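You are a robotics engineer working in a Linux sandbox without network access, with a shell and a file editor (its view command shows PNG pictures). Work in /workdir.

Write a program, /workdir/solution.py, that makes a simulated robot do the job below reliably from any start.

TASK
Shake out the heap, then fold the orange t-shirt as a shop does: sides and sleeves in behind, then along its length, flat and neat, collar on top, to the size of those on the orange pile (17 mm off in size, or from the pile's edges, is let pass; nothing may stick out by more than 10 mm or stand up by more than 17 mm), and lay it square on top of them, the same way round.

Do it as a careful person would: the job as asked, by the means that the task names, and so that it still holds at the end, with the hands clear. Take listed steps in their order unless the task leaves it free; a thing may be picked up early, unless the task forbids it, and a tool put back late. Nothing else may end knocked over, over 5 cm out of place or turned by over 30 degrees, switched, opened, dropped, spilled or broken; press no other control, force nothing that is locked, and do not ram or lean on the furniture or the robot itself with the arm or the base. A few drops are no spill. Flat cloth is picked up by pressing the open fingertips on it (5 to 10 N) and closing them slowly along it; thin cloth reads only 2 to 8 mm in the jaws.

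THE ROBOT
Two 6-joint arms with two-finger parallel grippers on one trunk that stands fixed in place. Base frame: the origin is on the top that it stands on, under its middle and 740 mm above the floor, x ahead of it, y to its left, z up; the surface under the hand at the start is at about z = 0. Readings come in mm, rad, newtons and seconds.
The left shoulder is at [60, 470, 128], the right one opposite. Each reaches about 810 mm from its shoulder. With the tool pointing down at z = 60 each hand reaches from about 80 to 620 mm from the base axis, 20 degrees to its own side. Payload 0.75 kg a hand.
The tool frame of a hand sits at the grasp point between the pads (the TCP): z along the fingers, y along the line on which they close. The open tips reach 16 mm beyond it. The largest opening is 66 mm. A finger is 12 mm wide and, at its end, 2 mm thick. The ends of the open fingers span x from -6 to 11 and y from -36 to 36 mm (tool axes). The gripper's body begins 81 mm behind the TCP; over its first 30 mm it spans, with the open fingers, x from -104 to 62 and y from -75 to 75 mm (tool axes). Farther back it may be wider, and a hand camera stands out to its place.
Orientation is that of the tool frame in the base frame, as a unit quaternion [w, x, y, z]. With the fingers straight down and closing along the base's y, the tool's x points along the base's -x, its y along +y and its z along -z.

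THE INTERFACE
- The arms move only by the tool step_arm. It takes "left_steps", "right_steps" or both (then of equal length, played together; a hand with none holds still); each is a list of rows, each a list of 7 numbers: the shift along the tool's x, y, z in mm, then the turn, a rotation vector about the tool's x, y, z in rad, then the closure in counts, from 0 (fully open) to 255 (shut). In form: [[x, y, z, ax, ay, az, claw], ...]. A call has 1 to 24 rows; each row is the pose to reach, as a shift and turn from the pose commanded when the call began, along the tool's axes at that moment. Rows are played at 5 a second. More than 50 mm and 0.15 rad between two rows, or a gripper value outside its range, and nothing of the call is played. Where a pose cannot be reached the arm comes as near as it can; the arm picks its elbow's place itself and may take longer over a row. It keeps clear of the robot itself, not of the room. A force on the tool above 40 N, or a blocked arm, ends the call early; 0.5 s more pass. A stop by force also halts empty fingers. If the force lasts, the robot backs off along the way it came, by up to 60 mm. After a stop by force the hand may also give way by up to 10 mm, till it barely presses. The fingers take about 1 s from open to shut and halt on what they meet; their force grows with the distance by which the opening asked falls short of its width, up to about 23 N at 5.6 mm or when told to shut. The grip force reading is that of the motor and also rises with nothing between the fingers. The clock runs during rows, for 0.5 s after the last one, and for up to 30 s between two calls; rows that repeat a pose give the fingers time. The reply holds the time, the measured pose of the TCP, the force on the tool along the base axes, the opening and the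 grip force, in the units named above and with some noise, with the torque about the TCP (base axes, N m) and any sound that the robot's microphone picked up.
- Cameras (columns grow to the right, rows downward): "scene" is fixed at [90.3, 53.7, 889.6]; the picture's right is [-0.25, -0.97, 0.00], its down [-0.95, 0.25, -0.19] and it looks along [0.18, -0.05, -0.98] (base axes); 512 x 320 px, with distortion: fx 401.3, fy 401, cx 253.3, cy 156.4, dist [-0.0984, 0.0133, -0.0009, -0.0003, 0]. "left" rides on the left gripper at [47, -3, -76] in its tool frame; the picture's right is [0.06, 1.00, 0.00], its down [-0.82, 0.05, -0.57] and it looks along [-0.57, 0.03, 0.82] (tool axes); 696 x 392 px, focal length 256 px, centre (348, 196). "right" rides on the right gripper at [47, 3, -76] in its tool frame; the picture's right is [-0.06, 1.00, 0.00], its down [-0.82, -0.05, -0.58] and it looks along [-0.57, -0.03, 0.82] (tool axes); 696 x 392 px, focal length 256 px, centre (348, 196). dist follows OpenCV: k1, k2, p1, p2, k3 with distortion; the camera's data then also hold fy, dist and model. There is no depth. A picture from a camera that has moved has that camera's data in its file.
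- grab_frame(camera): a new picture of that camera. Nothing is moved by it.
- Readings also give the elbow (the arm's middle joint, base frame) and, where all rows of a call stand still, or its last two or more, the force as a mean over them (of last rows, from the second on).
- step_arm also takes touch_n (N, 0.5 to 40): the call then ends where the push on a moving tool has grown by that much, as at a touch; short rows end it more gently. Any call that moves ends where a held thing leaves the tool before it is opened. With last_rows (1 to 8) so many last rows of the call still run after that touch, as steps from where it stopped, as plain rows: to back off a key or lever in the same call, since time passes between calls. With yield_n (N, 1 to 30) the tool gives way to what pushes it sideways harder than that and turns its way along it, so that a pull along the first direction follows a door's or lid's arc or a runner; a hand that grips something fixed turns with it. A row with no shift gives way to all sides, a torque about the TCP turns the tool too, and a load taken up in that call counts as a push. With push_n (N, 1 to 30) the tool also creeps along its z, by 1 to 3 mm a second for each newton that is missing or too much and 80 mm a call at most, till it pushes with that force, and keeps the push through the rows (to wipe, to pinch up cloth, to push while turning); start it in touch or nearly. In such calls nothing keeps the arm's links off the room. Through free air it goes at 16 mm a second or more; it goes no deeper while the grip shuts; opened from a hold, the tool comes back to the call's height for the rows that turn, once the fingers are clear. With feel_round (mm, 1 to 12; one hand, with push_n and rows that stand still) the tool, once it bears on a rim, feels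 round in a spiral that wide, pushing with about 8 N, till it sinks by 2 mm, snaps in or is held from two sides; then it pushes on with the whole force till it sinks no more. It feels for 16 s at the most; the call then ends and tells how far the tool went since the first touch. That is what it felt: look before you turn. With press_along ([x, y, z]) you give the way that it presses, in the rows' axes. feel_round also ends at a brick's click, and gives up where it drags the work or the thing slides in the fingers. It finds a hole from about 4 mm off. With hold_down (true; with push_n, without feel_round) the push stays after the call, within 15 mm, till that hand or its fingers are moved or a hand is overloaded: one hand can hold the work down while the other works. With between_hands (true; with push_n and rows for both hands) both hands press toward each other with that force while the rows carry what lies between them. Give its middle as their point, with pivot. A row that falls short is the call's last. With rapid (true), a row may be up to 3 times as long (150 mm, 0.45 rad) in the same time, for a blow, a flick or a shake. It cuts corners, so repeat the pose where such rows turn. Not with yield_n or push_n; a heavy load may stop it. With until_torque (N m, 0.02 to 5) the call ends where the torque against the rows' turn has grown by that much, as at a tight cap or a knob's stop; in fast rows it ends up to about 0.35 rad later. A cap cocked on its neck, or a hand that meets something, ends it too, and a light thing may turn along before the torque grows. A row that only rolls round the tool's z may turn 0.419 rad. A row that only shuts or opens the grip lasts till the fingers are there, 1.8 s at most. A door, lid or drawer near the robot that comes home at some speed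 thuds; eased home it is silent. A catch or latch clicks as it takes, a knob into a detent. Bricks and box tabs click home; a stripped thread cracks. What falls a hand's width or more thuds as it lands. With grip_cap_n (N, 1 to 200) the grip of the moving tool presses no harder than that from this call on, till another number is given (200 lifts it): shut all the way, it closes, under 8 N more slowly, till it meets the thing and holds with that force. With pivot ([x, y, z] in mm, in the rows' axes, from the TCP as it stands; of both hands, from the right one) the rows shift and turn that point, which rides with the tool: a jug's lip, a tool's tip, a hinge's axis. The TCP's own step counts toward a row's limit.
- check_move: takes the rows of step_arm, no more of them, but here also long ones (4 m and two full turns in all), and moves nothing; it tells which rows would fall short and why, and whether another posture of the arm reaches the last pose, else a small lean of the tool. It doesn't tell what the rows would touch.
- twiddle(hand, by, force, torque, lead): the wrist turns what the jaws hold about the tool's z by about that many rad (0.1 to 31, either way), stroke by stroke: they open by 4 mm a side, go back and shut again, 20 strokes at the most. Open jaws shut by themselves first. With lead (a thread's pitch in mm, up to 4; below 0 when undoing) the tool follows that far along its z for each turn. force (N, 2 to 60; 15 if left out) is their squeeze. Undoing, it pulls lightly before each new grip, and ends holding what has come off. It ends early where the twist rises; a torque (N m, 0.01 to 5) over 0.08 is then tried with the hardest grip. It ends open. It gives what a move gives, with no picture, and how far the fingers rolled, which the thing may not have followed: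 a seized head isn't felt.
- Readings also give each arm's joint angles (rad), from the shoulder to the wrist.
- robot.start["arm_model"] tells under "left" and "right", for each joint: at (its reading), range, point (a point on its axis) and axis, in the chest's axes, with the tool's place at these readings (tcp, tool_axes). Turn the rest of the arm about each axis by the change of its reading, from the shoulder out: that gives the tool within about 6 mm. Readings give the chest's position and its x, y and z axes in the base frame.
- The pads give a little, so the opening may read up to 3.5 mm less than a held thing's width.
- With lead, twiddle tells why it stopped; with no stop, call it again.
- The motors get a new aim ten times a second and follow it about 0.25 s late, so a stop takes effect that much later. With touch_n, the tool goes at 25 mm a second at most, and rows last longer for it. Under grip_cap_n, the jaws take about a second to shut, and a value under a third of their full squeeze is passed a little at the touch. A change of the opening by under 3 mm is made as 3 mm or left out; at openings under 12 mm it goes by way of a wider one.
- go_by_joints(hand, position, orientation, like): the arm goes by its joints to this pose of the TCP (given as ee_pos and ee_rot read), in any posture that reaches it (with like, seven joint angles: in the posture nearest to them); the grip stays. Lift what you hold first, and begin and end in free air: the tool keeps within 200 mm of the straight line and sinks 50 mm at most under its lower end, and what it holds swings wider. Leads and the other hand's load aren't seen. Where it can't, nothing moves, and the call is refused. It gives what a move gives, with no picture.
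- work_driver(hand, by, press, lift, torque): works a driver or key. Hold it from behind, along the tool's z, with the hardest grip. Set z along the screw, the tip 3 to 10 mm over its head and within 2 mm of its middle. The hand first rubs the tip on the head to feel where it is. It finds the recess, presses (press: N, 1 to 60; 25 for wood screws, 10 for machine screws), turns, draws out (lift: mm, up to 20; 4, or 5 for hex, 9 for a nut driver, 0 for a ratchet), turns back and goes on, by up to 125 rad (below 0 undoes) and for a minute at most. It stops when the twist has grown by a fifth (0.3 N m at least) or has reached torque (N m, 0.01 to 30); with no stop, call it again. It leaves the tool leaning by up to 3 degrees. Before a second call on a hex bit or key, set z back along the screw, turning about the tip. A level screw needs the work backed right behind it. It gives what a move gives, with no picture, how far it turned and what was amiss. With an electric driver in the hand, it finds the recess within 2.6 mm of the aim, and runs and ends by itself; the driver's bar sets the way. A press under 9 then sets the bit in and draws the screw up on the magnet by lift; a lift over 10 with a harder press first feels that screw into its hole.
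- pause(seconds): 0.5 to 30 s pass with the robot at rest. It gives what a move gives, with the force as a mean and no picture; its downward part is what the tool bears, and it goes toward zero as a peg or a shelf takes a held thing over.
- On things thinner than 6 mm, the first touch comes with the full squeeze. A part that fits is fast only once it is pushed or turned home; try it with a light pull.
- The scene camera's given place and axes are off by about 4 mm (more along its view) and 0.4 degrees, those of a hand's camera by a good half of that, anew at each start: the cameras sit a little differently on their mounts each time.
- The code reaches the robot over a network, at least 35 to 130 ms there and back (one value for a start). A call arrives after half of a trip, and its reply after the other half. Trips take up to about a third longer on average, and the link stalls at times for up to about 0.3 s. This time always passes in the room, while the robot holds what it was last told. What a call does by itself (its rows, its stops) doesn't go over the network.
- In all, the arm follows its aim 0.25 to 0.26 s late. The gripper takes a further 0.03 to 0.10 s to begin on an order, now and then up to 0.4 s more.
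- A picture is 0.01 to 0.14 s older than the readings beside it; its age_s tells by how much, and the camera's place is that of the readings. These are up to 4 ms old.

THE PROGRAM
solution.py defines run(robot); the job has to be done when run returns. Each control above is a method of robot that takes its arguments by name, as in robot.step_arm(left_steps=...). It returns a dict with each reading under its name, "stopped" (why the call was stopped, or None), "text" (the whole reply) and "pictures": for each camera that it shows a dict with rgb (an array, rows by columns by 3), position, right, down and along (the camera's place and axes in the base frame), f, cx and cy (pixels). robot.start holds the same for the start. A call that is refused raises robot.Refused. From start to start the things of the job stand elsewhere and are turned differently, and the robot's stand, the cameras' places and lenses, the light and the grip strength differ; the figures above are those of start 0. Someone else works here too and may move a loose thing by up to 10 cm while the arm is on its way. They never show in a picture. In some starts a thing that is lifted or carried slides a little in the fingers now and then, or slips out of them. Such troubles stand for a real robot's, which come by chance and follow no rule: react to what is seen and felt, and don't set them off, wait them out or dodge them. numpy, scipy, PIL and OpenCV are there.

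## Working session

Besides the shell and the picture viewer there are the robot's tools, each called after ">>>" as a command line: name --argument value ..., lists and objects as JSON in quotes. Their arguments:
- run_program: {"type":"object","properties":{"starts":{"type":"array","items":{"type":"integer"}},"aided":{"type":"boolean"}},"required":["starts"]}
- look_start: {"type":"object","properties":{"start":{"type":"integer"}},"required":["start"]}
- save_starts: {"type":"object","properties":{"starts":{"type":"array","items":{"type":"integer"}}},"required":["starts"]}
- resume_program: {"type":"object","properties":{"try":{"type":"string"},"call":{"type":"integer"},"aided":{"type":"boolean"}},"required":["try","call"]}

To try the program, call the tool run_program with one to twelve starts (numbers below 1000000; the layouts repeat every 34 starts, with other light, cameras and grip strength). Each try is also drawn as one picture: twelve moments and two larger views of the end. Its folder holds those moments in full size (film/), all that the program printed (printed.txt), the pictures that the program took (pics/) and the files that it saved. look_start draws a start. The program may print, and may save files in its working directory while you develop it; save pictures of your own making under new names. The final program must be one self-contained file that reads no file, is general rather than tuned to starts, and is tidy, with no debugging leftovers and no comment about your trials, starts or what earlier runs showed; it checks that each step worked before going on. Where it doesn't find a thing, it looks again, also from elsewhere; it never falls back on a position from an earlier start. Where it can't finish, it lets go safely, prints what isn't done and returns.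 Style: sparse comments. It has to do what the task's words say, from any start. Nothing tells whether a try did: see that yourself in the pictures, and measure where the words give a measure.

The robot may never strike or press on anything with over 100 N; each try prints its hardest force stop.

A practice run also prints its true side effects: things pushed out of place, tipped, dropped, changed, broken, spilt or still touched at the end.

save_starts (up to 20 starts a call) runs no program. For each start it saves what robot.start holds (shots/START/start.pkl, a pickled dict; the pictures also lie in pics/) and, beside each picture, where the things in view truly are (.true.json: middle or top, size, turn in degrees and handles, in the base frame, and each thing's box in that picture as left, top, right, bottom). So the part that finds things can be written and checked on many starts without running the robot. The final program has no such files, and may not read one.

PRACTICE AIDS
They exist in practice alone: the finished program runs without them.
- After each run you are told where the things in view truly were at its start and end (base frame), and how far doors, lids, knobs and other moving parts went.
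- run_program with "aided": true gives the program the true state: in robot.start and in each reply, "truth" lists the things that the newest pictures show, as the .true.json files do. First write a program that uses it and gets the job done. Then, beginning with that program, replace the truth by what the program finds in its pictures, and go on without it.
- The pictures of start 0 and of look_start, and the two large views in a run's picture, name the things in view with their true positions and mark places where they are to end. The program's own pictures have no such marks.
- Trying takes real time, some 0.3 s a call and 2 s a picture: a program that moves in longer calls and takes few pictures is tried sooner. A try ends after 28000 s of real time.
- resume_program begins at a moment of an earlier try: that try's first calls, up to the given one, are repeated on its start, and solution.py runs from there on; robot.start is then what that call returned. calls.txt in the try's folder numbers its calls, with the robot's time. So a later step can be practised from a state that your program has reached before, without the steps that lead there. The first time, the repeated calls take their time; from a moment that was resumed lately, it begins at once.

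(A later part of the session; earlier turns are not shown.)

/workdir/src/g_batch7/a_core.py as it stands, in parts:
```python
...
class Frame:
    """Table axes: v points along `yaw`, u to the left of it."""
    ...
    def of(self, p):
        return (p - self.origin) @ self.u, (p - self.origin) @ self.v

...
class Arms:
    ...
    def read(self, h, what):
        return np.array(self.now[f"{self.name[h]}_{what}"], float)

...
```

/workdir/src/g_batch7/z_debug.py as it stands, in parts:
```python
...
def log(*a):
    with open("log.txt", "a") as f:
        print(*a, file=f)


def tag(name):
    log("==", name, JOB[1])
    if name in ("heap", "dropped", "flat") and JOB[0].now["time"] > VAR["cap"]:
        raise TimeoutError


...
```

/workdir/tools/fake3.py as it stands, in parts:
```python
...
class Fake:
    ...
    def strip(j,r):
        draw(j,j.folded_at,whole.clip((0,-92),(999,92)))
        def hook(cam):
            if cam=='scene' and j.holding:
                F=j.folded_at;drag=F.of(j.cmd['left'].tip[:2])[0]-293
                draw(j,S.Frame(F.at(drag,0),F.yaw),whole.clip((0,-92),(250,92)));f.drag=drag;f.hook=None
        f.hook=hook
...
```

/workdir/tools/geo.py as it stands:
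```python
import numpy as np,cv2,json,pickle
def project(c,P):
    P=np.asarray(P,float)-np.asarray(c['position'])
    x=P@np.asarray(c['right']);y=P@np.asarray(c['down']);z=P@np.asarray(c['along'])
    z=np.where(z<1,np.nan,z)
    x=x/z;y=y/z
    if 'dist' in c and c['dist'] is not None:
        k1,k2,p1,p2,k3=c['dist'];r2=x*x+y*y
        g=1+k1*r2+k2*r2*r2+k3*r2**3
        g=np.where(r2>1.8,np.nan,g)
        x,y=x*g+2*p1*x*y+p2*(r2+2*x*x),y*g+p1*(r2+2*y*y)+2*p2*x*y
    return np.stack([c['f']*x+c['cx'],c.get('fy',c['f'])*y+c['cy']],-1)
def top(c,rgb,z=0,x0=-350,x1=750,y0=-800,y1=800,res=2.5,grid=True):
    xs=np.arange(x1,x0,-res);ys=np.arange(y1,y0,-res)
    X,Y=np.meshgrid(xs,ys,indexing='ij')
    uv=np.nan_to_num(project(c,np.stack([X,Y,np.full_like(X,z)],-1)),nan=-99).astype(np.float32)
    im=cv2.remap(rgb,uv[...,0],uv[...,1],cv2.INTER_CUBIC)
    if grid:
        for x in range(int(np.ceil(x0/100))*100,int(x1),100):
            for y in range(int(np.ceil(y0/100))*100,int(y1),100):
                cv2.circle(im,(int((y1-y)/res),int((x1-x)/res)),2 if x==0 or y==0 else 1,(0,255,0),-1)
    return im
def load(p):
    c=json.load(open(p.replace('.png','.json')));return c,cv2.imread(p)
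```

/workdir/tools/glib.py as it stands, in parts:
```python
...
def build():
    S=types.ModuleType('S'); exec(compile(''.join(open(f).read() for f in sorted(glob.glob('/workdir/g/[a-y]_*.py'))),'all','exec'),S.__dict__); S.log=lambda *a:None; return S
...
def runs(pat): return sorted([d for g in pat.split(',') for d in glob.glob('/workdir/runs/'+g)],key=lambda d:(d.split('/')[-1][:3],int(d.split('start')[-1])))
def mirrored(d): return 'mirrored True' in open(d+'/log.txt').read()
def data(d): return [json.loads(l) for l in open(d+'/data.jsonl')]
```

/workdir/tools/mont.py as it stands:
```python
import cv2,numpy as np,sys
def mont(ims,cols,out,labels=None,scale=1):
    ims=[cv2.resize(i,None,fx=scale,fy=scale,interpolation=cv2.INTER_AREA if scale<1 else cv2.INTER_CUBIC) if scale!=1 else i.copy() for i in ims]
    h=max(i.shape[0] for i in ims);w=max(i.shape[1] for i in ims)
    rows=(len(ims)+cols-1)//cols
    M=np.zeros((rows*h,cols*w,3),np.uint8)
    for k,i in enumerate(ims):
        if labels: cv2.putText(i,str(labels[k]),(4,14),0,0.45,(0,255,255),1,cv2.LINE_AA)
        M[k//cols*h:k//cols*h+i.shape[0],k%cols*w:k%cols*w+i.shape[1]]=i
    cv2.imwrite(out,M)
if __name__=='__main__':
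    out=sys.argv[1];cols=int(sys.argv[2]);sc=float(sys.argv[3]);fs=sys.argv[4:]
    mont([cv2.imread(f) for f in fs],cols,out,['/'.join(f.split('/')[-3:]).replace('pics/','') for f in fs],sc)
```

```bash
cd /workdir && grep -n -E "^def |^    def |\"\"\"" src/exp5.py src/exp6.py src/exp7.py src/general1.py | cut -c1-220 | head -170; ls runs | wc -l; ls -d runs/0{11,12,13,14,16,17,18,20,22,24,26,27}_* | tr '\n' ' ' | sed 's/runs\///g;s/_start/:/g'
```

```text
src/exp5.py:9:def shirt(A):
src/exp5.py:16:def snap(A, tag, *cams):
src/exp5.py:25:def let_go(A, hands, away, width=34):
src/exp5.py:31:def corner_pinch(style, hand, corner, inward, along, near_yaw):
src/exp5.py:32:    """inward: across the edge to be lifted; along: along that edge into the cloth."""
src/exp5.py:42:def flap(A, ends, toward, lean0, lean1, yaws, n=8, z_end=12, flat=0.75):
src/exp5.py:57:def run(robot):
src/exp5.py:87:    def pair(c, sep, z, lean=0.0):
src/exp5.py:116:    def side(xh, zh, xs, zs, ys, lean=0.0, pitch=0.3):
src/exp6.py:11:def shirt(A):
src/exp6.py:18:def snap(A, tag, *cams):
src/exp6.py:29:def locate(A, h, wide, p, n, edges):
src/exp6.py:46:def scoop(A, wide, sites, kinds, lift=40, tries=3):
src/exp6.py:47:    """sites: hand -> (edge point, inward, facing). Gives the edge points in the arm's own frame."""
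src/exp6.py:79:def pinch(A, wide, sites, kind, lift=40):
src/exp6.py:83:    def poses():
src/exp6.py:103:def stretch(A, limit=415):
src/exp6.py:116:def run(robot):
src/exp6.py:142:    def pair(c, sep, z, lean=0.0):
src/exp6.py:167:    def hang(xh, yh, zh, xs, zs, lean=0.0, pitch=0.3, D=312):
src/exp6.py:191:    def line_sites(wide, inside, u):
src/exp6.py:201:    def body_side(wide):
src/exp6.py:218:    def take_line(wide, sites, first):
src/exp6.py:228:    def line_pose(ends, u, body, s, z, pinched, sw):
src/exp6.py:235:    def lay_under(ends, u, body, pinched, *first):
src/exp6.py:292:    def across(s, z, sw):
src/exp7.py:9:def shirt(A):
src/exp7.py:16:def snap(A, tag, *cams, z=4.0):
src/exp7.py:27:def locate(A, h, wide, p, n, edges):
src/exp7.py:37:def edge_pose(h, edge, n, facing, lean, width, pitch, out):
src/exp7.py:47:def scoop(A, wide, sites, kinds, lift=30, pitch=None):
src/exp7.py:48:    """sites: hand -> (edge point, inward, facing). Gives the edge points in the arm's own frame."""
src/exp7.py:73:def pinch(A, wide, sites, width, lift=40):
src/exp7.py:91:def stretch(A, limit=415):
src/exp7.py:104:def outline(view, centre, radius, res=1.5):
src/exp7.py:111:def meet(a, b):
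src/exp7.py:115:def overhead(A, h, p, z=300):
src/exp7.py:120:def run(robot):
src/exp7.py:144:    def pair(c, sep, z, lean=0.0):
src/exp7.py:168:    def hang(xh, yh, zh, xs, zs, lean=0.0, pitch=0.3, D=312):
src/exp7.py:207:    def line(x, y, z, sw):
src/exp7.py:278:    def hem_at(s, z, lean):
src/exp7.py:338:    def over(s, z, lean):
src/general1.py:1:"""Shakes out a t-shirt, folds it as a shop does and lays it on the pile. Lengths in mm, angles in rad."""
src/general1.py:37:def vec(*a):
src/general1.py:41:def xyz(p, z):
src/general1.py:45:def norm(v):
src/general1.py:49:def unit(v):
src/general1.py:53:def wrap(a):
src/general1.py:57:def heading(a):
src/general1.py:61:def angle_of(v):
src/general1.py:65:def left_of(u):
src/general1.py:69:def turned(v, angle):
src/general1.py:73:def counts(width):
src/general1.py:77:def spin(axes, *angles):
src/general1.py:81:def tool(yaw, pitch=0.0):
src/general1.py:82:    """Tool axes facing `yaw`, jaws closing across it, the fingers swung forward by `pitch`."""
src/general1.py:86:def edge_tool(yaw, facing, lean, pitch=0.0):
src/general1.py:87:    """Jaws closing along `yaw`, the fingers leaning that way; facing +1 faces to the right of it."""
src/general1.py:91:def swung(R, toward, angle):
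src/general1.py:92:    """The tool axes R with the fingers swung toward a level direction."""
src/general1.py:96:def turn_between(a, b):
src/general1.py:101:    """Table axes: v points along `yaw`, u to the left of it."""
src/general1.py:103:    def __init__(self, origin, yaw):
src/general1.py:108:    def at(self, s, t):
src/general1.py:111:    def of(self, p):
src/general1.py:116:    """Where the fingertips are, the tool's axes and the closure."""
src/general1.py:118:    def __init__(self, tip, R, grip=SHUT):
src/general1.py:121:    def but(self, by=(0, 0, 0), grip=None):
src/general1.py:124:    def toward(self, other, t):
src/general1.py:129:    def tcp(self):
src/general1.py:134:    """Base-frame motion on top of step_arm. When mirrored, left and right swap in all that is read and sent."""
src/general1.py:136:    def __init__(self, robot):
src/general1.py:141:    def mirror(self):
src/general1.py:147:    def read(self, h, what):
src/general1.py:150:    def measured(self, h, grip=SHUT):
src/general1.py:154:    def tip(self, h):
src/general1.py:157:    def force(self, h):
src/general1.py:160:    def opening(self, h):
src/general1.py:163:    def picture(self, camera):
src/general1.py:168:    def rows(self, legs, step, turn):
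src/general1.py:169:        """Cuts legs ({hand: Pose}, with an optional least row count "n") into rows."""
src/general1.py:180:    def go(self, *legs, **options):
src/general1.py:181:        """Plays the legs; False if the arms were stopped or fell short."""
src/general1.py:187:    def play(self, rows, **options):
src/general1.py:212:def project(cam, P):
src/general1.py:224:def patch(centre, radius, res=2.0, yaw=0.0):
src/general1.py:225:    """A square grid of table points; its first index runs along `yaw`, its second to the left of that."""
src/general1.py:230:def depth_in(P, centre, yaw, size):
src/general1.py:231:    """How far points lie inside a rectangle; negative outside it."""
src/general1.py:237:def climb(score, start, steps, rounds=5):
src/general1.py:238:    """Pattern search for the maximum of `score`."""
src/general1.py:250:    """A camera picture sorted into layers: +1 where orange (or blue), -1 where not, 0 where the robot hides it."""
src/general1.py:252:    def __init__(self, cam):
src/general1.py:265:    def at(self, P, z, layer="orange"):
src/general1.py:270:    def lifted(self, P, z, to):
src/general1.py:271:        """Where the sight lines to points at height z pass the height `to`."""
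src/general1.py:277:    """Pictures read as one map at height z: +1 on the shirt, -1 off it, 0 where none shows it."""
src/general1.py:279:    def __init__(self, pictures, z=4.0, pile=None):
src/general1.py:282:    def at(self, P, layer="orange"):
src/general1.py:293:    def add(self, picture, centre):
src/general1.py:294:        """Adds a hand's picture, its camera turned so that it agrees with the others round `centre`."""
src/general1.py:306:    def shows(self, P):
src/general1.py:309:    def rim(self, inside, out, far=120):
src/general1.py:310:        """Where the cloth ends on the way from `inside` along `out`; None if that is not seen."""
src/general1.py:318:    def edge(self, inside, out, half, far=120):
src/general1.py:319:        """A straight piece of outline as (point, outward normal), sought across +-half; None if not seen."""
src/general1.py:330:    def outline(self, centre, radius, res=1.5):
src/general1.py:331:        """The outline of the largest piece of cloth round `centre`; None if there is none."""
src/general1.py:339:def meet(a, b):
src/general1.py:343:def shift_between(wide, close, centre, guess, reach=34, radius=70):
src/general1.py:344:    """How far from its place in `wide` the outline round `centre` lies in `close`."""
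src/general1.py:358:def find_limit(picture):
src/general1.py:359:    """How far ahead the table reaches and whether a wall stands there; None if that is not seen."""
src/general1.py:375:def spot_pile(pictures):
src/general1.py:376:    """A rough place for the pile, by the blue board under it; None if no board is in view."""
src/general1.py:395:def fit_pile(picture, guess, near=None, trust=1.0):
src/general1.py:396:    """The pile's frame that best explains its silhouette, all round or close to one point, and the share of it seen."""
src/general1.py:403:    def frame(x):
src/general1.py:406:    def score(x):
src/general1.py:416:def toward_collar(picture, pile):
src/general1.py:417:    """The pile's frame with v toward the collar, which is the end that shows dark lines."""
src/general1.py:429:def farthest_ends(outline):
src/general1.py:435:def corner(view, tip, radius=32):
src/general1.py:436:    """The middle of the cloth round a corner of its outline."""
src/general1.py:442:def fit_shirt(view, guess):
src/general1.py:443:    """The frame (origin in the middle of the hem) that fits the shirt's far half, and how well, up to 1."""
src/general1.py:454:    def frame(x):
src/general1.py:457:    def score(x):
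src/general1.py:465:def collar_point(outline, F, t):
src/general1.py:466:    """The point of the collar that stands out most, looked for about `t` from the frame's axis."""
src/general1.py:471:def neckline(view, point, F):
src/general1.py:472:    """How clearly the deep neckline of the shirt's front runs from the collar's far point."""
src/general1.py:485:def wrist_and_elbow(h, tip, R):
src/general1.py:486:    """Where wrist and elbow are for a pose, and its margin to the arm's limits, roughly in mm."""
src/general1.py:503:def body(tip, R):
src/general1.py:507:def gap(a, b):
src/general1.py:508:    """The room between two grippers, each given as (tips, axes)."""
src/general1.py:512:def short_of(margin, wanted=20):
src/general1.py:516:def leanings(tip, R, step=0.4, most=1.2):
src/general1.py:517:    """Ways to be at a place, as (tips, axes, costs): R itself and R leant to any side."""
src/general1.py:523:def within_reach(h, P):
src/general1.py:531:    """A place to grip, by a point of the cloth's edge and the way inward from it.
src/general1.py:533:    With `facing` (+1 or -1) the outer finger goes under the edge; without, both fingers pinch `depth` inside it."""
src/general1.py:535:    def __init__(self, edge, inward, facing=0, pitch=0.0, depth=15, width=44, lean=0.15, z=0.0, skew=0.24):
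src/general1.py:539:    def ways(self, skews=5, pitches=17):
src/general1.py:549:    """What the hands and the shirt have to keep clear of."""
src/general1.py:551:    def __init__(self):
src/general1.py:554:    def free(self, P):
src/general1.py:555:        """How far table points lie from the table's ends and from the robot's feet."""
src/general1.py:559:    def off_board(self, P):
src/general1.py:562:    def margin(self, h, tip, R):
src/general1.py:579:    def strain(self, ways, F=None, via=((0, 0, 40),)):
src/general1.py:580:        """How badly each choice among the hands' ways suits, come to by `via`; F holds the frames they are given in."""
src/general1.py:592:    def best(self, ways, **options):
src/general1.py:598:    def aim(self, h, tip, R, grip=SHUT):
src/general1.py:599:        """The pose with the fingertips at `tip`, leaning from R no more than reach and room demand."""
src/general1.py:603:    def apart(self, leg):
src/general1.py:604:        """The leg, with the two grippers leant away from each other if they would meet."""
src/general1.py:610:    def place(self, cost, centre, yaw):
src/general1.py:611:        """The frame round the preferred one that has the least cost."""
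src/general1.py:621:def seen(found, what):
src/general1.py:628:    """Takes hold of cloth, carries it and lets it go."""
src/general1.py:630:    def __init__(self, robot):
src/general1.py:637:    def move(self, *legs, **options):
src/general1.py:645:    def travel(self, poses, *then):
src/general1.py:646:        """Goes through free air, round the front of the mast and the way that the wrists can roll."""
src/general1.py:656:    def park(self, hands=HANDS):
src/general1.py:662:    def settle(self, tips):
src/general1.py:663:        """Brings the fingertips as they are read to these places."""
133
011:128 011:162 011:196 011:230 011:264 011:298 011:332 011:366 011:400 011:434 011:60 011:94 012:128 012:162 012:196 012:230 012:264 012:298 012:332 012:366 012:400 012:434 012:60 012:94 013:128 013:162 013:196 013:230 013:264 013:298 013:332 013:366 013:400 013:434 013:60 013:94 014:26 016:35 016:36 016:37 016:38 016:39 016:41 016:45 016:46 016:58 016:64 016:67 016:68 017:46 018:68 020:102 020:103 020:104 020:105 020:107 020:110 020:113 020:114 020:119 020:123 020:124 020:126 022:170 022:171 022:172 022:173 022:174 022:177 022:180 022:182 022:191 022:195 022:198 022:202 024:204 024:205 024:206 024:208 024:209 024:211 024:212 024:214 024:216 024:221 024:229 024:232 026:476 026:477 026:478 026:480 026:481 026:483 026:484 026:488 026:498 026:501 026:502 026:504 027:510 027:511 027:514 027:517 
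```

```bash
cd /workdir && sed -n '/^def third/,$p;' src/exp7.py | head -150; grep -n "^def \|^V\b\|^VAR\|^V *=" src/exp7.py
```

```text
9:def shirt(A):
16:def snap(A, tag, *cams, z=4.0):
27:def locate(A, h, wide, p, n, edges):
37:def edge_pose(h, edge, n, facing, lean, width, pitch, out):
47:def scoop(A, wide, sites, kinds, lift=30, pitch=None):
73:def pinch(A, wide, sites, width, lift=40):
91:def stretch(A, limit=415):
104:def outline(view, centre, radius, res=1.5):
111:def meet(a, b):
115:def overhead(A, h, p, z=300):
120:def run(robot):
```

```bash
cd /workdir && sed -n 120,135p src/exp7.py; sed -n 255,380p src/exp7.py; sed -n 255,340p src/exp6.py; head -1 runs/013_*/log.txt | cut -c1-300 | grep -v '^$'
```

```text
def run(robot):
    A = Arms(robot)
    sid = start_id(robot)
    k = [60, 94, 128, 162, 196, 230, 264, 298, 332, 366, 400, 434].index(sid)
    width = [45, 56][k % 2]
    short = [18, 30, 42][k % 3]
    stack_kind = [(0.3, 62, 8, 0), (0.55, 62, 8, 6), (0.75, 62, 8, 12), (0.55, 66, 8, 22)][k % 4]
    end_lean = [0.75, 0.5][(k // 2) % 2]
    lay_run = [1.0, 1.3, 0.75][(k // 4) % 3]
    log(sid, "width", width, "short", short, "stack", stack_kind, "end lean", end_lean, "lay", lay_run)
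    truth = robot.start["truth"][0]
    c = np.array(truth["centre"][:2])
    th = angle_of(np.array(truth["neck"][:2]) - c)
    M = np.array([heading(th), heading(th + math.pi / 2)]).T
    P = {"right": aim_flat("right", c + M @ vec(78, -78), th + 2.4, 45, 0.3, 0.3),
         "left": aim_flat("left", c + M @ vec(-78, 70), th - 0.3, 45, 0.3, 0.3)}
    mid = near[0] + WIDTH / 2 * v
    for at in (-150, 0, 150):
        a, b = wide.edge(mid + at * u, v, 30, 150), wide.edge(mid + at * u, -v, 30, 150)
        log("strip width", at, a and b and round((a[0] - b[0]) @ v))
    far, near = wide.edge(mid, v, 150, 150), wide.edge(mid, -v, 150, 150)
    v = unit(far[1] - near[1])
    u = left_of(v)
    mid = (far[0] + near[0]) / 2
    hem = wide.edge(mid - 100 * u, -u, 70, 200)
    C = outline(wide, mid, 300)
    length = ((C - hem[0]) @ u).max()
    log("strip length", round(length))
    corners = {"right": meet(hem, wide.edge(hem[0] + 45 * u, v, 30, 150)) - 19 * v,
               "left": meet(hem, wide.edge(hem[0] + 45 * u, -v, 30, 150)) + 19 * v}
    corners = {h: wide.rim(p + 30 * u, -u, 70) for h, p in corners.items()}
    wide.z = 6
    facing = {"right": 1, "left": -1}
    A.go({h: aim(h, xyz(corners[h] + 40 * facing[h] * v + (0, -60 * facing[h]), 190), grip_axes(u, facing[h], 0.1, -0.3), OPEN) for h in HANDS})
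    got = scoop(A, wide, {h: (corners[h], u, facing[h]) for h in HANDS}, [(0.1, 48, 9, 0), (0.2, 54, 8, 4), (0.0, 58, 8, 0)], 30, -0.3)
    if not got:
        return log("missed hem")
    base = {h: GRIP[h] + ((got[h] - GRIP[h]) @ u) * u + 3 * facing[h] * v for h in HANDS}

    def hem_at(s, z, lean):
        return {h: aim(h, xyz(base[h] + s * u, z), grip_axes(u, facing[h], lean, -0.3), SHUT, 12) for h in HANDS}
    A.go(hem_at(-20, 110, 0.2), hem_at(-80, 180, 0.2), hem_at(-95, 150, 0.2))
    seen = snap(A, "dragged", "left", "right", z=8)
    tops = [seen.rim(hem[0] + 190 * u + s * v, u, 260) for s in range(-70, 71, 5)]
    tops = [(p - hem[0]) @ u for p in tops if p is not None]
    collar = max(tops) if len(tops) > 12 else length - 170
    log("collar moved", round(collar - length), len(tops))
    end = collar - (2 * 229 - length + 20) - 18
    fold = collar - 215
    r = end - fold
    A.go(hem_at(fold - 70, 160, 0.1), *[hem_at(fold + r * math.sin(a), 34 + (r - 12) * math.cos(a), -0.5 * math.sin(a)) for a in (0, 0.35, 0.7, 1.05, 1.35)])
    settle(A, {h: xyz(base[h] + end * u, 30) for h in HANDS})
    snap(A, "hem over", "left", "right", z=15)
    release(A, {h: u for h in HANDS}, 34, 26)
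    A.go({h: aim(h, A.cmd[h].tip + (*(60 * facing[h] * v - 120 * facing[h] * Y), 90), A.cmd[h].R, OPEN) for h in HANDS}, PARK)
    wide = snap(A, "stack", z=15)
    mid = hem[0] + (collar - 115) * u
    if k % 2:
        overhead(A, "left", mid - 30 * X)
        A.go({"left": PARK["left"]})

    pile, d = PILE
    corner = pile - 114.5 * d - 94.5 * left_of(d)
    A.go({"right": aim("right", xyz(pile, 220), grip_axes(d, -1, end_lean), OPEN)},
         {"right": aim("right", xyz(corner + 20 * left_of(d), 110), grip_axes(d, -1, end_lean), OPEN)},
         {"right": aim("right", xyz(corner + 20 * left_of(d), 85), grip_axes(d, -1, end_lean), OPEN)})
    close = View(A.picture("right"), 42)
    a, b = close.edge(corner + 45 * d + 45 * left_of(d), -d, 20, 100), close.edge(corner + 45 * d + 45 * left_of(d), -left_of(d), 20, 100)
    off = meet(a, b) - corner if a and b else vec(0, 0)
    log("pile", pile, d, "off", off.round(), a, b)
    A.go({"right": aim("right", xyz(pile - 30 * d, 200), grip_axes(d, -1, 0.2), OPEN)})
    A.picture("right")

    fold = wide.edge(mid, -u, 60, 190)
    far, near = wide.edge(fold[0] + 100 * u, v, 70, 150), wide.edge(fold[0] + 100 * u, -v, 70, 150)
    v = unit(far[1] - near[1])
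    u = left_of(v)
    C = outline(wide, mid, 200)
    log("stack", round((far[0] - near[0]) @ v), round(((C - fold[0]) @ u).max()))
    p = meet(fold, ((far[0] + near[0]) / 2, v))
    c = meet(fold, far)
    lean = stack_kind[0]
    A.go({"right": aim("right", xyz(c - 10 * u - 10 * v, 150), grip_axes(u, 1, lean), OPEN)}, {"right": aim("right", xyz(c - 10 * u - 10 * v, 60), grip_axes(u, 1, lean), OPEN)})
    OFFSET["right"], _ = shift_between(wide, View(A.picture("right"), 15), c, OFFSET["right"])
    log("    corner offset", OFFSET["right"].round())
    got = scoop(A, wide, {"right": (p, u, 1)}, [stack_kind, (0.55, 66, 8, 6), (0.2, 66, 8, 0)], 45)
    if not got:
        return log("missed stack")
    held = (GRIP["right"] - got["right"]) @ u
    side = (GRIP["right"] - got["right"]) @ left_of(u)
    g = GRIP["right"]
    A.go({"right": aim("right", xyz(g + 45 * u, 140), grip_axes(u, 1, 0.5 * lean))},
         {"right": aim("right", xyz(g + 130 * u, 235), grip_axes(u, 1, 0))},
         {"right": aim("right", xyz(g + 150 * u, 300), grip_axes(u, 1, 0))})
    snap(A, "stack hung")
    hang_len = 229 - held
    end = pile + off - (114.5 - held) * d - side * left_of(d)
    s0 = hang_len + 10 + 60 * (lay_run - 1)

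    def over(s, z, lean):
        return {"right": aim("right", xyz(end + s * d, z), grip_axes(d, -1, lean))}
    A.go(over(s0, 310, 0), {**over(s0, 62 + hang_len, 0), "n": 2})
    A.picture("left")
    A.go(*[over(s0 * (1 - t ** (0.8 / lay_run)), 70 + (hang_len - 8) * (1 - t), end_lean * t) for t in np.linspace(0.12, 0.96, 8)])
    settle(A, {"right": xyz(end, 62)})
    snap(A, "on pile", "right", z=60)
    release(A, {"right": -d}, 40, max(held, 10) + 20)
    A.go({"right": aim("right", xyz(pile - 20 * d, 300), tool(math.pi / 2, -0.3), OPEN)})
    A.picture("right")
    A.go({"right": aim("right", xyz(pile + 40 * d, 300), tool(math.pi / 2, -0.3), OPEN)})
    A.picture("right")
    A.go(PARK)
    snap(A, "end")
    A.go(down, top, down, top, top, step=140, turn=0.4, rapid=True)
    snap(A, "hung by line")
    if min(A.opening(h) for h in HANDS) < 1.2:
        return log("slipped")
    lay_under(ends, Y, -X, pinched, line_pose(moved(125), Y, -X, {"right": 290, "left": 345}, 365, pinched, 0),
              line_pose(moved(120), Y, -X, {"right": 285, "left": 340}, 325, pinched, 0), line_pose(moved(55), Y, -X, 260, 245, pinched, 0))
    wide = snap(A, "fold 1")
    e = wide.edge(vec(xc + 30, 150), X, 160, 120)
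    log("fold edge", e)
    v, u = e[1], left_of(e[1])
    got, pinched = take_line(wide, line_sites(wide, e[0] - 181 * v, u), k + 2)
    if not got:
        return log("missed line 2")
    stretch(A)
    ends = {h: A.cmd[h].tip[:2] + ((got[h] - A.cmd[h].tip[:2]) @ v) * v for h in HANDS}
    lay_under(ends, u, v, pinched, line_pose(ends, u, v, 60, 110, pinched, 0), line_pose(ends, u, v, 130, 170, pinched, 0))
    wide = snap(A, "fold 2")
    A.go({"left": aim("left", vec(300, 200, 300), tool(0, -0.3), OPEN)})
    A.picture("left")
    A.go({"left": aim("left", vec(360, 200, 300), tool(0, -0.3), OPEN)})
    A.picture("left")
    mid = e[0] - 95 * v
    far, near = wide.edge(mid, v, 150, 150), wide.edge(mid, -v, 150, 150)
    v = unit(far[1] - near[1])
    u = left_of(v)
    mid = (far[0] + near[0]) / 2
    tops = [wide.rim(mid + s * v, u, 330) for s in range(-70, 71, 7)]
    top = max((p - mid) @ u for p in tops if p is not None)
    hem = wide.edge(mid, -u, 70, 300)
    log("strip", round((far[0] - near[0]) @ v), round(top - (hem[0] - mid) @ u), far[2], near[2])
    mid = mid + (top - 219) * u
    a, b = wide.rim(mid, -v, 150), wide.rim(mid, v, 150)
    got = scoop(A, wide, {"right": (a, v, -1), "left": (b, -v, -1)}, [[(0.5, 56, 4, 18, 0), (0.7, 56, 3, 20, 0.8), (0.35, 60, 4, 18, 0)][(k + j) % 3] for j in range(3)])
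    if not got:
        return log("missed middle")
    ends = {h: A.cmd[h].tip[:2] + (((got[h] - A.cmd[h].tip[:2]) @ u) - 225) * u + s * 3 * v for h, s in (("left", 1), ("right", -1))}

    def across(s, z, sw):
        return {h: aim(h, xyz(ends[h] + s * u, z), swung(grip_axes(n, -1, 0.7), u, sw)) for h, n in (("right", v), ("left", -v))}
    A.go(across(225, 255, 0))
    snap(A, "hung by middle")
    A.go(across(235, 225, 0), across(190, 175, 0), across(120, 105, twist / 2), across(50, 48, twist), across(8, 26, twist))
    settle(A, {h: xyz(ends[h], 12) for h in HANDS})
    snap(A, "middle down", "left", "right")
    release(A, {"right": -v, "left": v}, 34)
    A.go(PARK)
    wide = snap(A, "stack")
    A.go({"left": aim("left", vec(300, 80, 260), tool(0, -0.3), OPEN)})
    A.picture("left")
    A.go({"left": aim("left", vec(360, 80, 260), tool(0, -0.3), OPEN)})
    A.picture("left")
    A.go({"left": PARK["left"]})
    mid = (ends["left"] + ends["right"]) / 2 + 100 * u
    fold = wide.edge(mid, -u, 60, 170)
    u = -fold[1]
    v = -left_of(u)
    far, near = wide.edge(fold[0] + 90 * u, v, 60, 150), wide.edge(fold[0] + 90 * u, -v, 60, 150)
    tops = [wide.rim(fold[0] + 100 * u + s * v, u, 200) for s in range(-70, 71, 7)]
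    log("stack", round((far[0] - near[0]) @ v), round(max((p - fold[0]) @ u for p in tops if p is not None)))
    p = (far[0] + near[0]) / 2 - 90 * u
    depth = [20, 35, 50][k % 3]
    got = scoop(A, wide, {"right": (p, u, -1)}, [(0.75, 62, 3, depth, 0.6)])
    if not got:
        return log("missed stack")
    pile, d = PILE
    held = (tip_now(A, "right")[:2] - got["right"]) @ u
    log("pile", pile, d, "held", held)
    A.go({"right": aim("right", xyz(p + 90 * u, 170), grip_axes(u, -1, 0.4))}, {"right": aim("right", xyz(p + 60 * u, 300), grip_axes(u, -1, 0))})
    snap(A, "stack hung")
    end = pile - (114 - held) * d
    A.go({"right": aim("right", xyz(end + 235 * d, 300), grip_axes(d, -1, 0))},
         *[{"right": aim("right", xyz(end + s * d, z), grip_axes(d, -1, 0.8 * (1 - s / 235)))} for s, z in ((235, 265), (190, 220), (120, 155), (50, 98), (10, 76))])
    settle(A, {"right": xyz(end, 62)})
    snap(A, "on pile")
    release(A, {"right": -d}, 36, held + 22)
    A.go({"right": aim("right", xyz(pile - 20 * d, 300), tool(math.pi / 2, -0.3), OPEN)})
    A.picture("right")
    A.go({"right": aim("right", xyz(pile + 40 * d, 300), tool(math.pi / 2, -0.3), OPEN)})
    A.picture("right")
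    A.go(PARK)
    snap(A, "end")
==> runs/013_start128/log.txt <==
128 width 45 short 42 stack (0.75, 62, 8, 12) end lean 0.5 lay 1.0
==> runs/013_start162/log.txt <==
162 width 56 short 18 stack (0.55, 66, 8, 22) end lean 0.5 lay 1.0
==> runs/013_start196/log.txt <==
196 width 45 short 30 stack (0.3, 62, 8, 0) end lean 0.75 lay 1.3
==> runs/013_start230/log.txt <==
230 width 56 short 42 stack (0.55, 62, 8, 6) end lean 0.75 lay 1.3
==> runs/013_start264/log.txt <==
264 width 45 short 18 stack (0.75, 62, 8, 12) end lean 0.5 lay 1.3
==> runs/013_start298/log.txt <==
298 width 56 short 30 stack (0.55, 66, 8, 22) end lean 0.5 lay 1.3
==> runs/013_start332/log.txt <==
332 width 45 short 42 stack (0.3, 62, 8, 0) end lean 0.75 lay 0.75
==> runs/013_start366/log.txt <==
366 width 56 short 18 stack (0.55, 62, 8, 6) end lean 0.75 lay 0.75
==> runs/013_start400/log.txt <==
400 width 45 short 30 stack (0.75, 62, 8, 12) end lean 0.5 lay 0.75
==> runs/013_start434/log.txt <==
434 width 56 short 42 stack (0.55, 66, 8, 22) end lean 0.5 lay 0.75
==> runs/013_start60/log.txt <==
60 width 45 short 18 stack (0.3, 62, 8, 0) end lean 0.75 lay 1.0
==> runs/013_start94/log.txt <==
94 width 56 short 30 stack (0.55, 62, 8, 6) end lean 0.75 lay 1.0
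```

```bash
cd /workdir && python3 - <<'E'
import sys; sys.path.insert(0,'tools')
from geo import *; from mont import mont; import glib,cv2,glob
ims=[];lab=[]
for d in glib.runs('013_*'):
    L=open(d+'/log.txt').read().split('\n');tags=[l[3:].strip() for l in L if l.startswith('==')]
    fs=sorted(glob.glob(d+'/pics/*_scene.png'))
    if d.endswith('60'): print(tags,len(fs))
    T=dict(zip(['start']+tags,fs))
    for t in T:
        if t.startswith(('stack','end','hem over')):
            c=glib.cam(T[t]);ims.append(top(c,c['rgb'][...,::-1].copy(),0,-60,520,-420,320,2.0));lab.append(d.split('start')[-1]+' '+t)
mont(ims,8,'view/a.png',lab)
E
```

```text
['S1 dropped', 'flat', 'laid over', 'fold 1', 'flap over', 'fold 2', 'dragged', 'hem over', 'stack', 'stack hung', 'on pile', 'end'] 13
```

View /workdir/view/a.png

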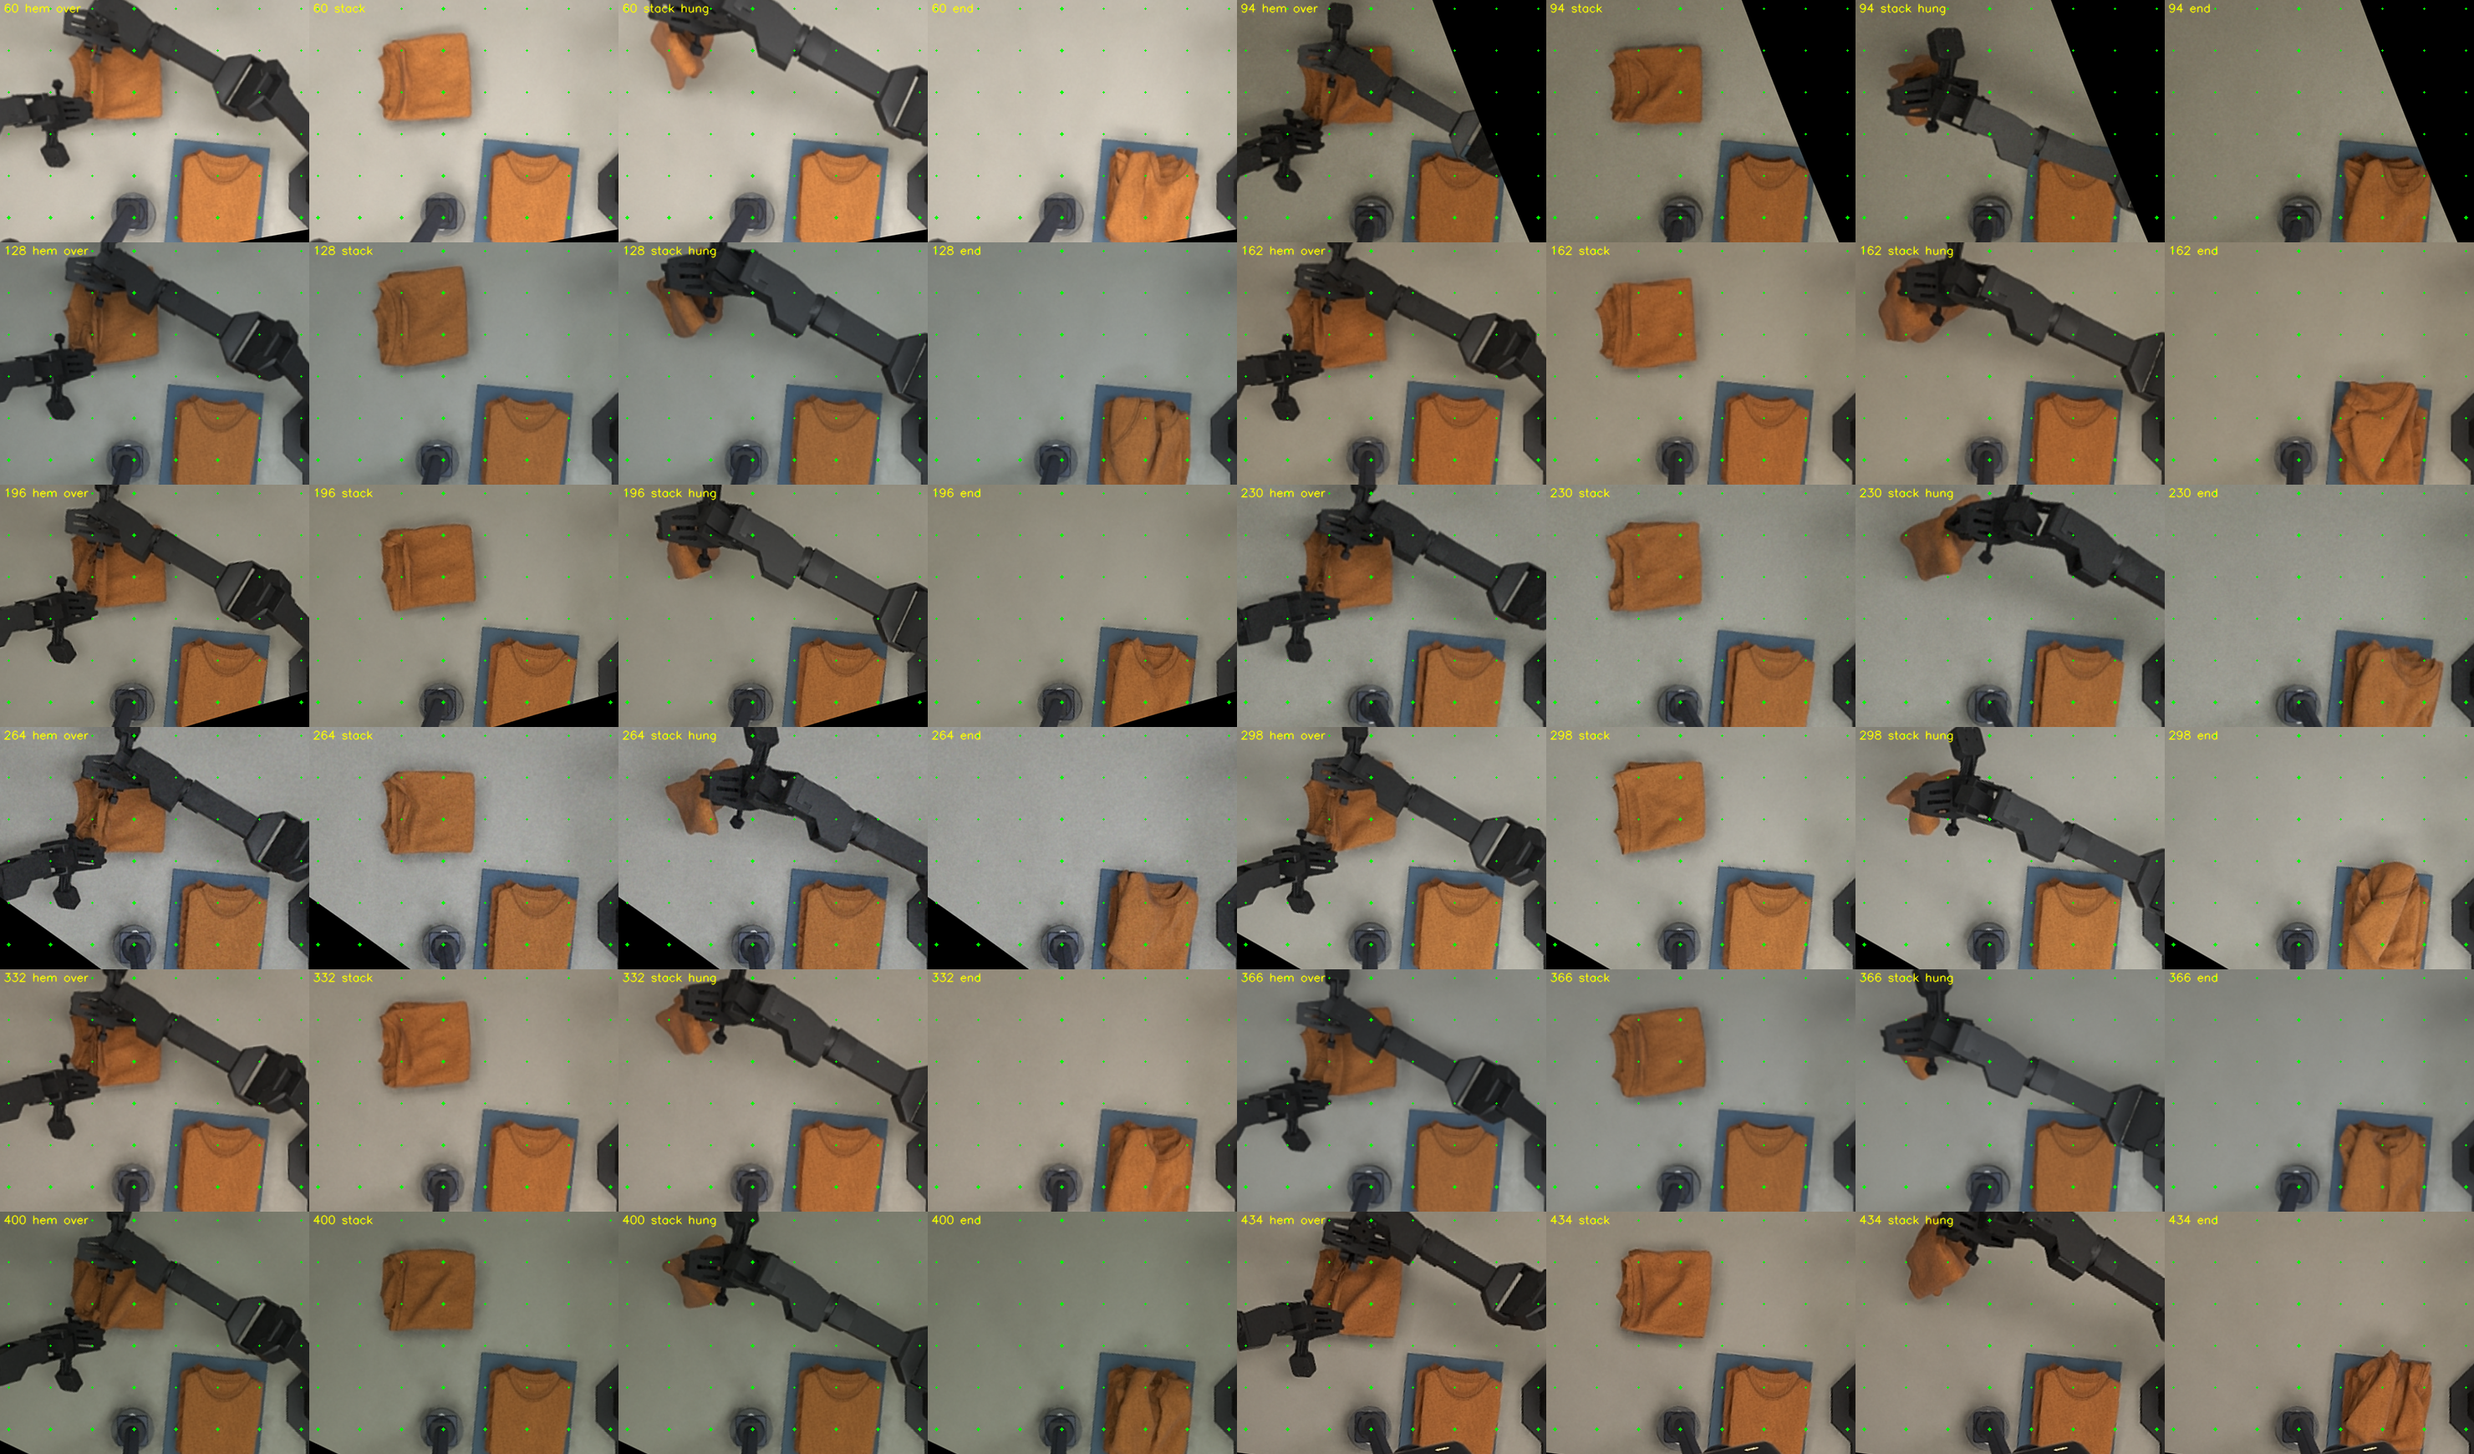

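```bash
cd /workdir && python3 - <<'E'
import sys; sys.path.insert(0,'tools')
import glib,numpy as np,re,json
S=glib.build()
D=glib.data('runs/029_start547')
print([t for t in D[-1]['truth']])
for d in glib.runs('029_*'):
    L=open(d+'/log.txt').read();m=np.array([1,-1]) if glib.mirrored(d) else np.array([1,1])
    D=glib.data(d)
    g=re.findall(r'size (\d+) (\d+) stray \S+ \S+ \[ *(\S+) +(\S+)\] (\S+)',L)[0];F=S.Frame((float(g[2]),float(g[3])),float(g[4]))
    tm=lambda tag:float(re.findall(r'\[t=([\d.]+)',L[:L.index('== '+tag)])[-1])
    print(d[-3:],re.findall('moved.*',L))
    for tag in('strip','dragged','folded','stack'):
        r=[r for r in D if r['time']<=tm(tag)+.01][-1];sh=[t for t in r['truth'] if t['name']=='orange t-shirt'][0]
        f=lambda q:np.round(F.of(np.array(q[:2])*m)).astype(int).tolist()
        c=[np.round(F.of(np.array(r['cmd'][h][0][:2]))).astype(int).tolist() for h in('left','right')]
        print('   ',tag.ljust(8),'hem',sorted([f(q) for q in sh['own_corners'][:2]],key=lambda p:p[1]),'neck',f(sh['neck']),'cuffs',[f(q)+[int(q[2])] for q in sh['own_corners'][2:]],'top',sh['top_z'],c if tag in('dragged','folded') else '', sh.get('size'))
E
```

```text
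[{'name': 'orange t-shirt', 'centre': [128.0, -197.0, 61.0], 'corners': [[8.0, -120.0, 63.0], [60.0, -306.0, 62.0], [256.0, -265.0, 67.0], [221.0, -83.0, 47.0]], 'top_z': 84.0, 'own_corners': [[189.0, -138.0, 61.0], [201.0, -225.0, 58.0], [185.0, -205.0, 54.0], [158.0, -212.0, 71.0]], 'lies_open': 0.31, 'neck': [253.0, -169.0, 52.0]}, {'name': 'folded orange t-shirt', 'centre': [162.0, -193.0, 18.0], 'size': [189.0, 229.0, 21.0], 'yaw': -85.0, 'tilt': 0, 'foot_top_z': [6.0, 30.0]}]
544 ['moved [266.  25.] 0.019']
    strip    hem [[1, -44], [5, 44]] neck [429, 7] cuffs [[319, -43, 16], [326, 45, 7]] top 44.0  None
    dragged  hem [[264, -14], [271, 72]] neck [559, 4] cuffs [[514, -19, 115], [523, 47, 127]] top 213.0 [[545, 85], [548, -72]] None
    folded   hem [[267, -12], [270, 70]] neck [279, 27] cuffs [[337, 123, 10], [349, -45, 18]] top 51.0 [[278, 103], [276, -50]] None
    stack    hem [[264, -14], [253, 65]] neck [219, 18] cuffs [[313, 128, 10], [349, -36, 18]] top 41.0  None
545 ['moved [288.  11.] 0.019']
    strip    hem [[10, -30], [3, 26]] neck [424, -1] cuffs [[326, 33, 15], [326, -41, 18]] top 27.0  None
    dragged  hem [[299, -22], [295, 41]] neck [575, -1] cuffs [[552, 36, 130], [513, -30, 121]] top 207.0 [[562, 77], [571, -87]] None
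    folded   hem [[304, -29], [292, 34]] neck [295, 13] cuffs [[353, -84, 7], [333, 65, 8]] top 41.0 [[284, 87], [298, -79]] None
    stack    hem [[303, -29], [293, 30]] neck [257, 16] cuffs [[354, -84, 8], [334, 62, 9]] top 39.0  None
546 ['moved [248.  29.] 0.023']
    strip    hem [[-2, -45], [5, 37]] neck [427, -2] cuffs [[325, -40, 14], [326, 39, 8]] top 41.0  None
    dragged  hem [[245, -16], [255, 68]] neck [534, -13] cuffs [[491, -20, 131], [504, 41, 134]] top 226.0 [[518, 77], [530, -82]] None
    folded   hem [[252, -15], [249, 59]] neck [273, 17] cuffs [[276, 34, 12], [288, -33, 13]] top 41.0 [[263, 104], [258, -48]] None
    stack    hem [[257, -14], [252, 56]] neck [200, 19] cuffs [[279, 33, 14], [294, -31, 15]] top 39.0  None
547 ['moved [291. -26.] -0.007']
    strip    hem [[-5, -50], [-1, 28]] neck [422, -3] cuffs [[299, -37, 37], [311, 32, 11]] top 37.0  None
    dragged  hem [[290, -78], [292, 1]] neck [571, -1] cuffs [[502, -32, 143], [536, 22, 131]] top 222.0 [[561, 68], [569, -77]] None
    folded   hem [[295, -78], [291, -1]] neck [303, -20] cuffs [[308, -22, 5], [342, -9, 23]] top 44.0 [[289, 41], [298, -101]] None
    stack    hem [[287, -86], [271, -14]] neck [225, -45] cuffs [[289, -30, 6], [321, -11, 25]] top 38.0  None
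548 ['moved [278. -13.] -0.034']
    strip    hem [[11, -59], [18, 56]] neck [428, -6] cuffs [[333, -72, 23], [328, 35, 11]] top 28.0  None
    dragged  hem [[294, -74], [291, 43]] neck [573, -10] cuffs [[523, -60, 144], [536, 38, 129]] top 208.0 [[569, 65], [568, -78]] None
    folded   hem [[289, -74], [288, 37]] neck [293, -22] cuffs [[275, -28, 1], [319, 14, 18]] top 42.0 [[287, 49], [284, -88]] None
    stack    hem [[291, -75], [287, 35]] neck [230, -25] cuffs [[276, -29, 1], [319, 13, 20]] top 42.0  None
549 ['moved [263.   3.] -0.026']
    strip    hem [[-2, -39], [-6, 50]] neck [411, 6] cuffs [[325, 65, 12], [294, -20, 12]] top 35.0  None
    dragged  hem [[264, -33], [256, 52]] neck [542, -2] cuffs [[533, 61, 137], [504, -6, 106]] top 210.0 [[523, 72], [546, -74]] None
    folded   hem [[258, -32], [244, 49]] neck [252, 0] cuffs [[296, 43, 27], [296, 31, 15]] top 51.0 [[221, 70], [271, -71]] None
    stack    hem [[261, -31], [248, 48]] neck [206, -5] cuffs [[299, 44, 27], [299, 31, 15]] top 43.0  None
553 ['moved [249.  22.] 0.004']
    strip    hem [[0, -28], [7, 40]] neck [427, -3] cuffs [[314, -50, 18], [333, 37, 10]] top 38.0  None
    dragged  hem [[249, -8], [256, 59]] neck [541, -14] cuffs [[481, -26, 122], [505, 39, 143]] top 228.0 [[533, 75], [518, -81]] None
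    folded   hem [[256, -10], [258, 64]] neck [259, 17] cuffs [[320, 139, 13], [322, -89, 11]] top 66.0 [[260, 95], [249, -55]] None
    stack    hem [[255, -10], [256, 66]] neck [212, 21] cuffs [[321, 139, 13], [322, -90, 10]] top 42.0  None
554 ['moved [238.  -4.] -0.038']
    strip    hem [[-4, -36], [11, 28]] neck [428, -2] cuffs [[322, -43, 15], [321, 57, 9]] top 31.0  None
    dragged  hem [[235, -42], [248, 22]] neck [536, -10] cuffs [[485, -35, 128], [500, 56, 125]] top 212.0 [[521, 71], [526, -70]] None
    folded   hem [[233, -40], [248, 18]] neck [254, -11] cuffs [[281, -13, 9], [320, 24, 27]] top 47.0 [[250, 67], [247, -70]] None
    stack    hem [[224, -46], [231, 14]] neck [194, -22] cuffs [[269, -13, 9], [303, 30, 26]] top 38.0  None
556 ['moved [236.   8.] -0.023']
    strip    hem [[17, -40], [1, 43]] neck [422, 6] cuffs [[329, 70, 16], [317, -31, 19]] top 31.0  None
    dragged  hem [[257, -33], [242, 42]] neck [525, 0] cuffs [[503, 74, 137], [471, -9, 106]] top 201.0 [[516, 78], [524, -68]] None
    folded   hem [[252, -34], [233, 37]] neck [247, 9] cuffs [[319, -95, 13], [288, 44, 16]] top 38.0 [[236, 82], [249, -58]] None
    stack    hem [[256, -32], [233, 37]] neck [196, 11] cuffs [[326, -90, 6], [289, 44, 17]] top 38.0  None
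557 ['moved [191.  17.] -0.019']
    strip    hem [[0, -49], [0, 33]] neck [420, 0] cuffs [[310, 52, 17], [314, -24, 21]] top 40.0  None
    dragged  hem [[190, -32], [192, 50]] neck [502, -16] cuffs [[452, 59, 120], [456, -12, 134]] top 214.0 [[461, 72], [483, -75]] None
    folded   hem [[191, -35], [189, 45]] neck [212, 0] cuffs [[258, 16, 11], [229, 2, 5]] top 53.0 [[210, 88], [200, -62]] None
    stack    hem [[192, -33], [190, 45]] neck [161, 8] cuffs [[258, 17, 11], [231, 3, 5]] top 41.0  None
564 ['moved [294.   1.] 0.004']
    strip    hem [[-2, -30], [10, 31]] neck [418, 5] cuffs [[329, 75, 11], [310, -22, 20]] top 33.0  None
    dragged  hem [[290, -30], [303, 31]] neck [564, 1] cuffs [[548, 66, 137], [502, 55, 101]] top 207.0 [[550, 83], [552, -67]] None
    folded   hem [[287, -32], [297, 31]] neck [293, 6] cuffs [[386, -94, 2], [347, 92, 11]] top 54.0 [[289, 85], [299, -67]] None
    stack    hem [[288, -31], [299, 31]] neck [277, 7] cuffs [[385, -95, 1], [350, 94, 13]] top 48.0  None
568 ['moved [231.  17.] -0.007']
    strip    hem [[10, -54], [14, 61]] neck [433, 5] cuffs [[313, -51, 20], [342, 52, 6]] top 40.0  None
    dragged  hem [[238, -50], [242, 69]] neck [522, 3] cuffs [[448, 3, 75], [496, 51, 133]] top 199.0 [[520, 59], [513, -73]] None
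    folded   hem [[238, -44], [240, 68]] neck [242, 21] cuffs [[306, 60, 17], [274, 45, 23]] top 49.0 [[233, 77], [249, -53]] None
    stack    hem [[241, -41], [248, 68]] neck [200, 32] cuffs [[313, 59, 17], [279, 45, 26]] top 50.0  None
```

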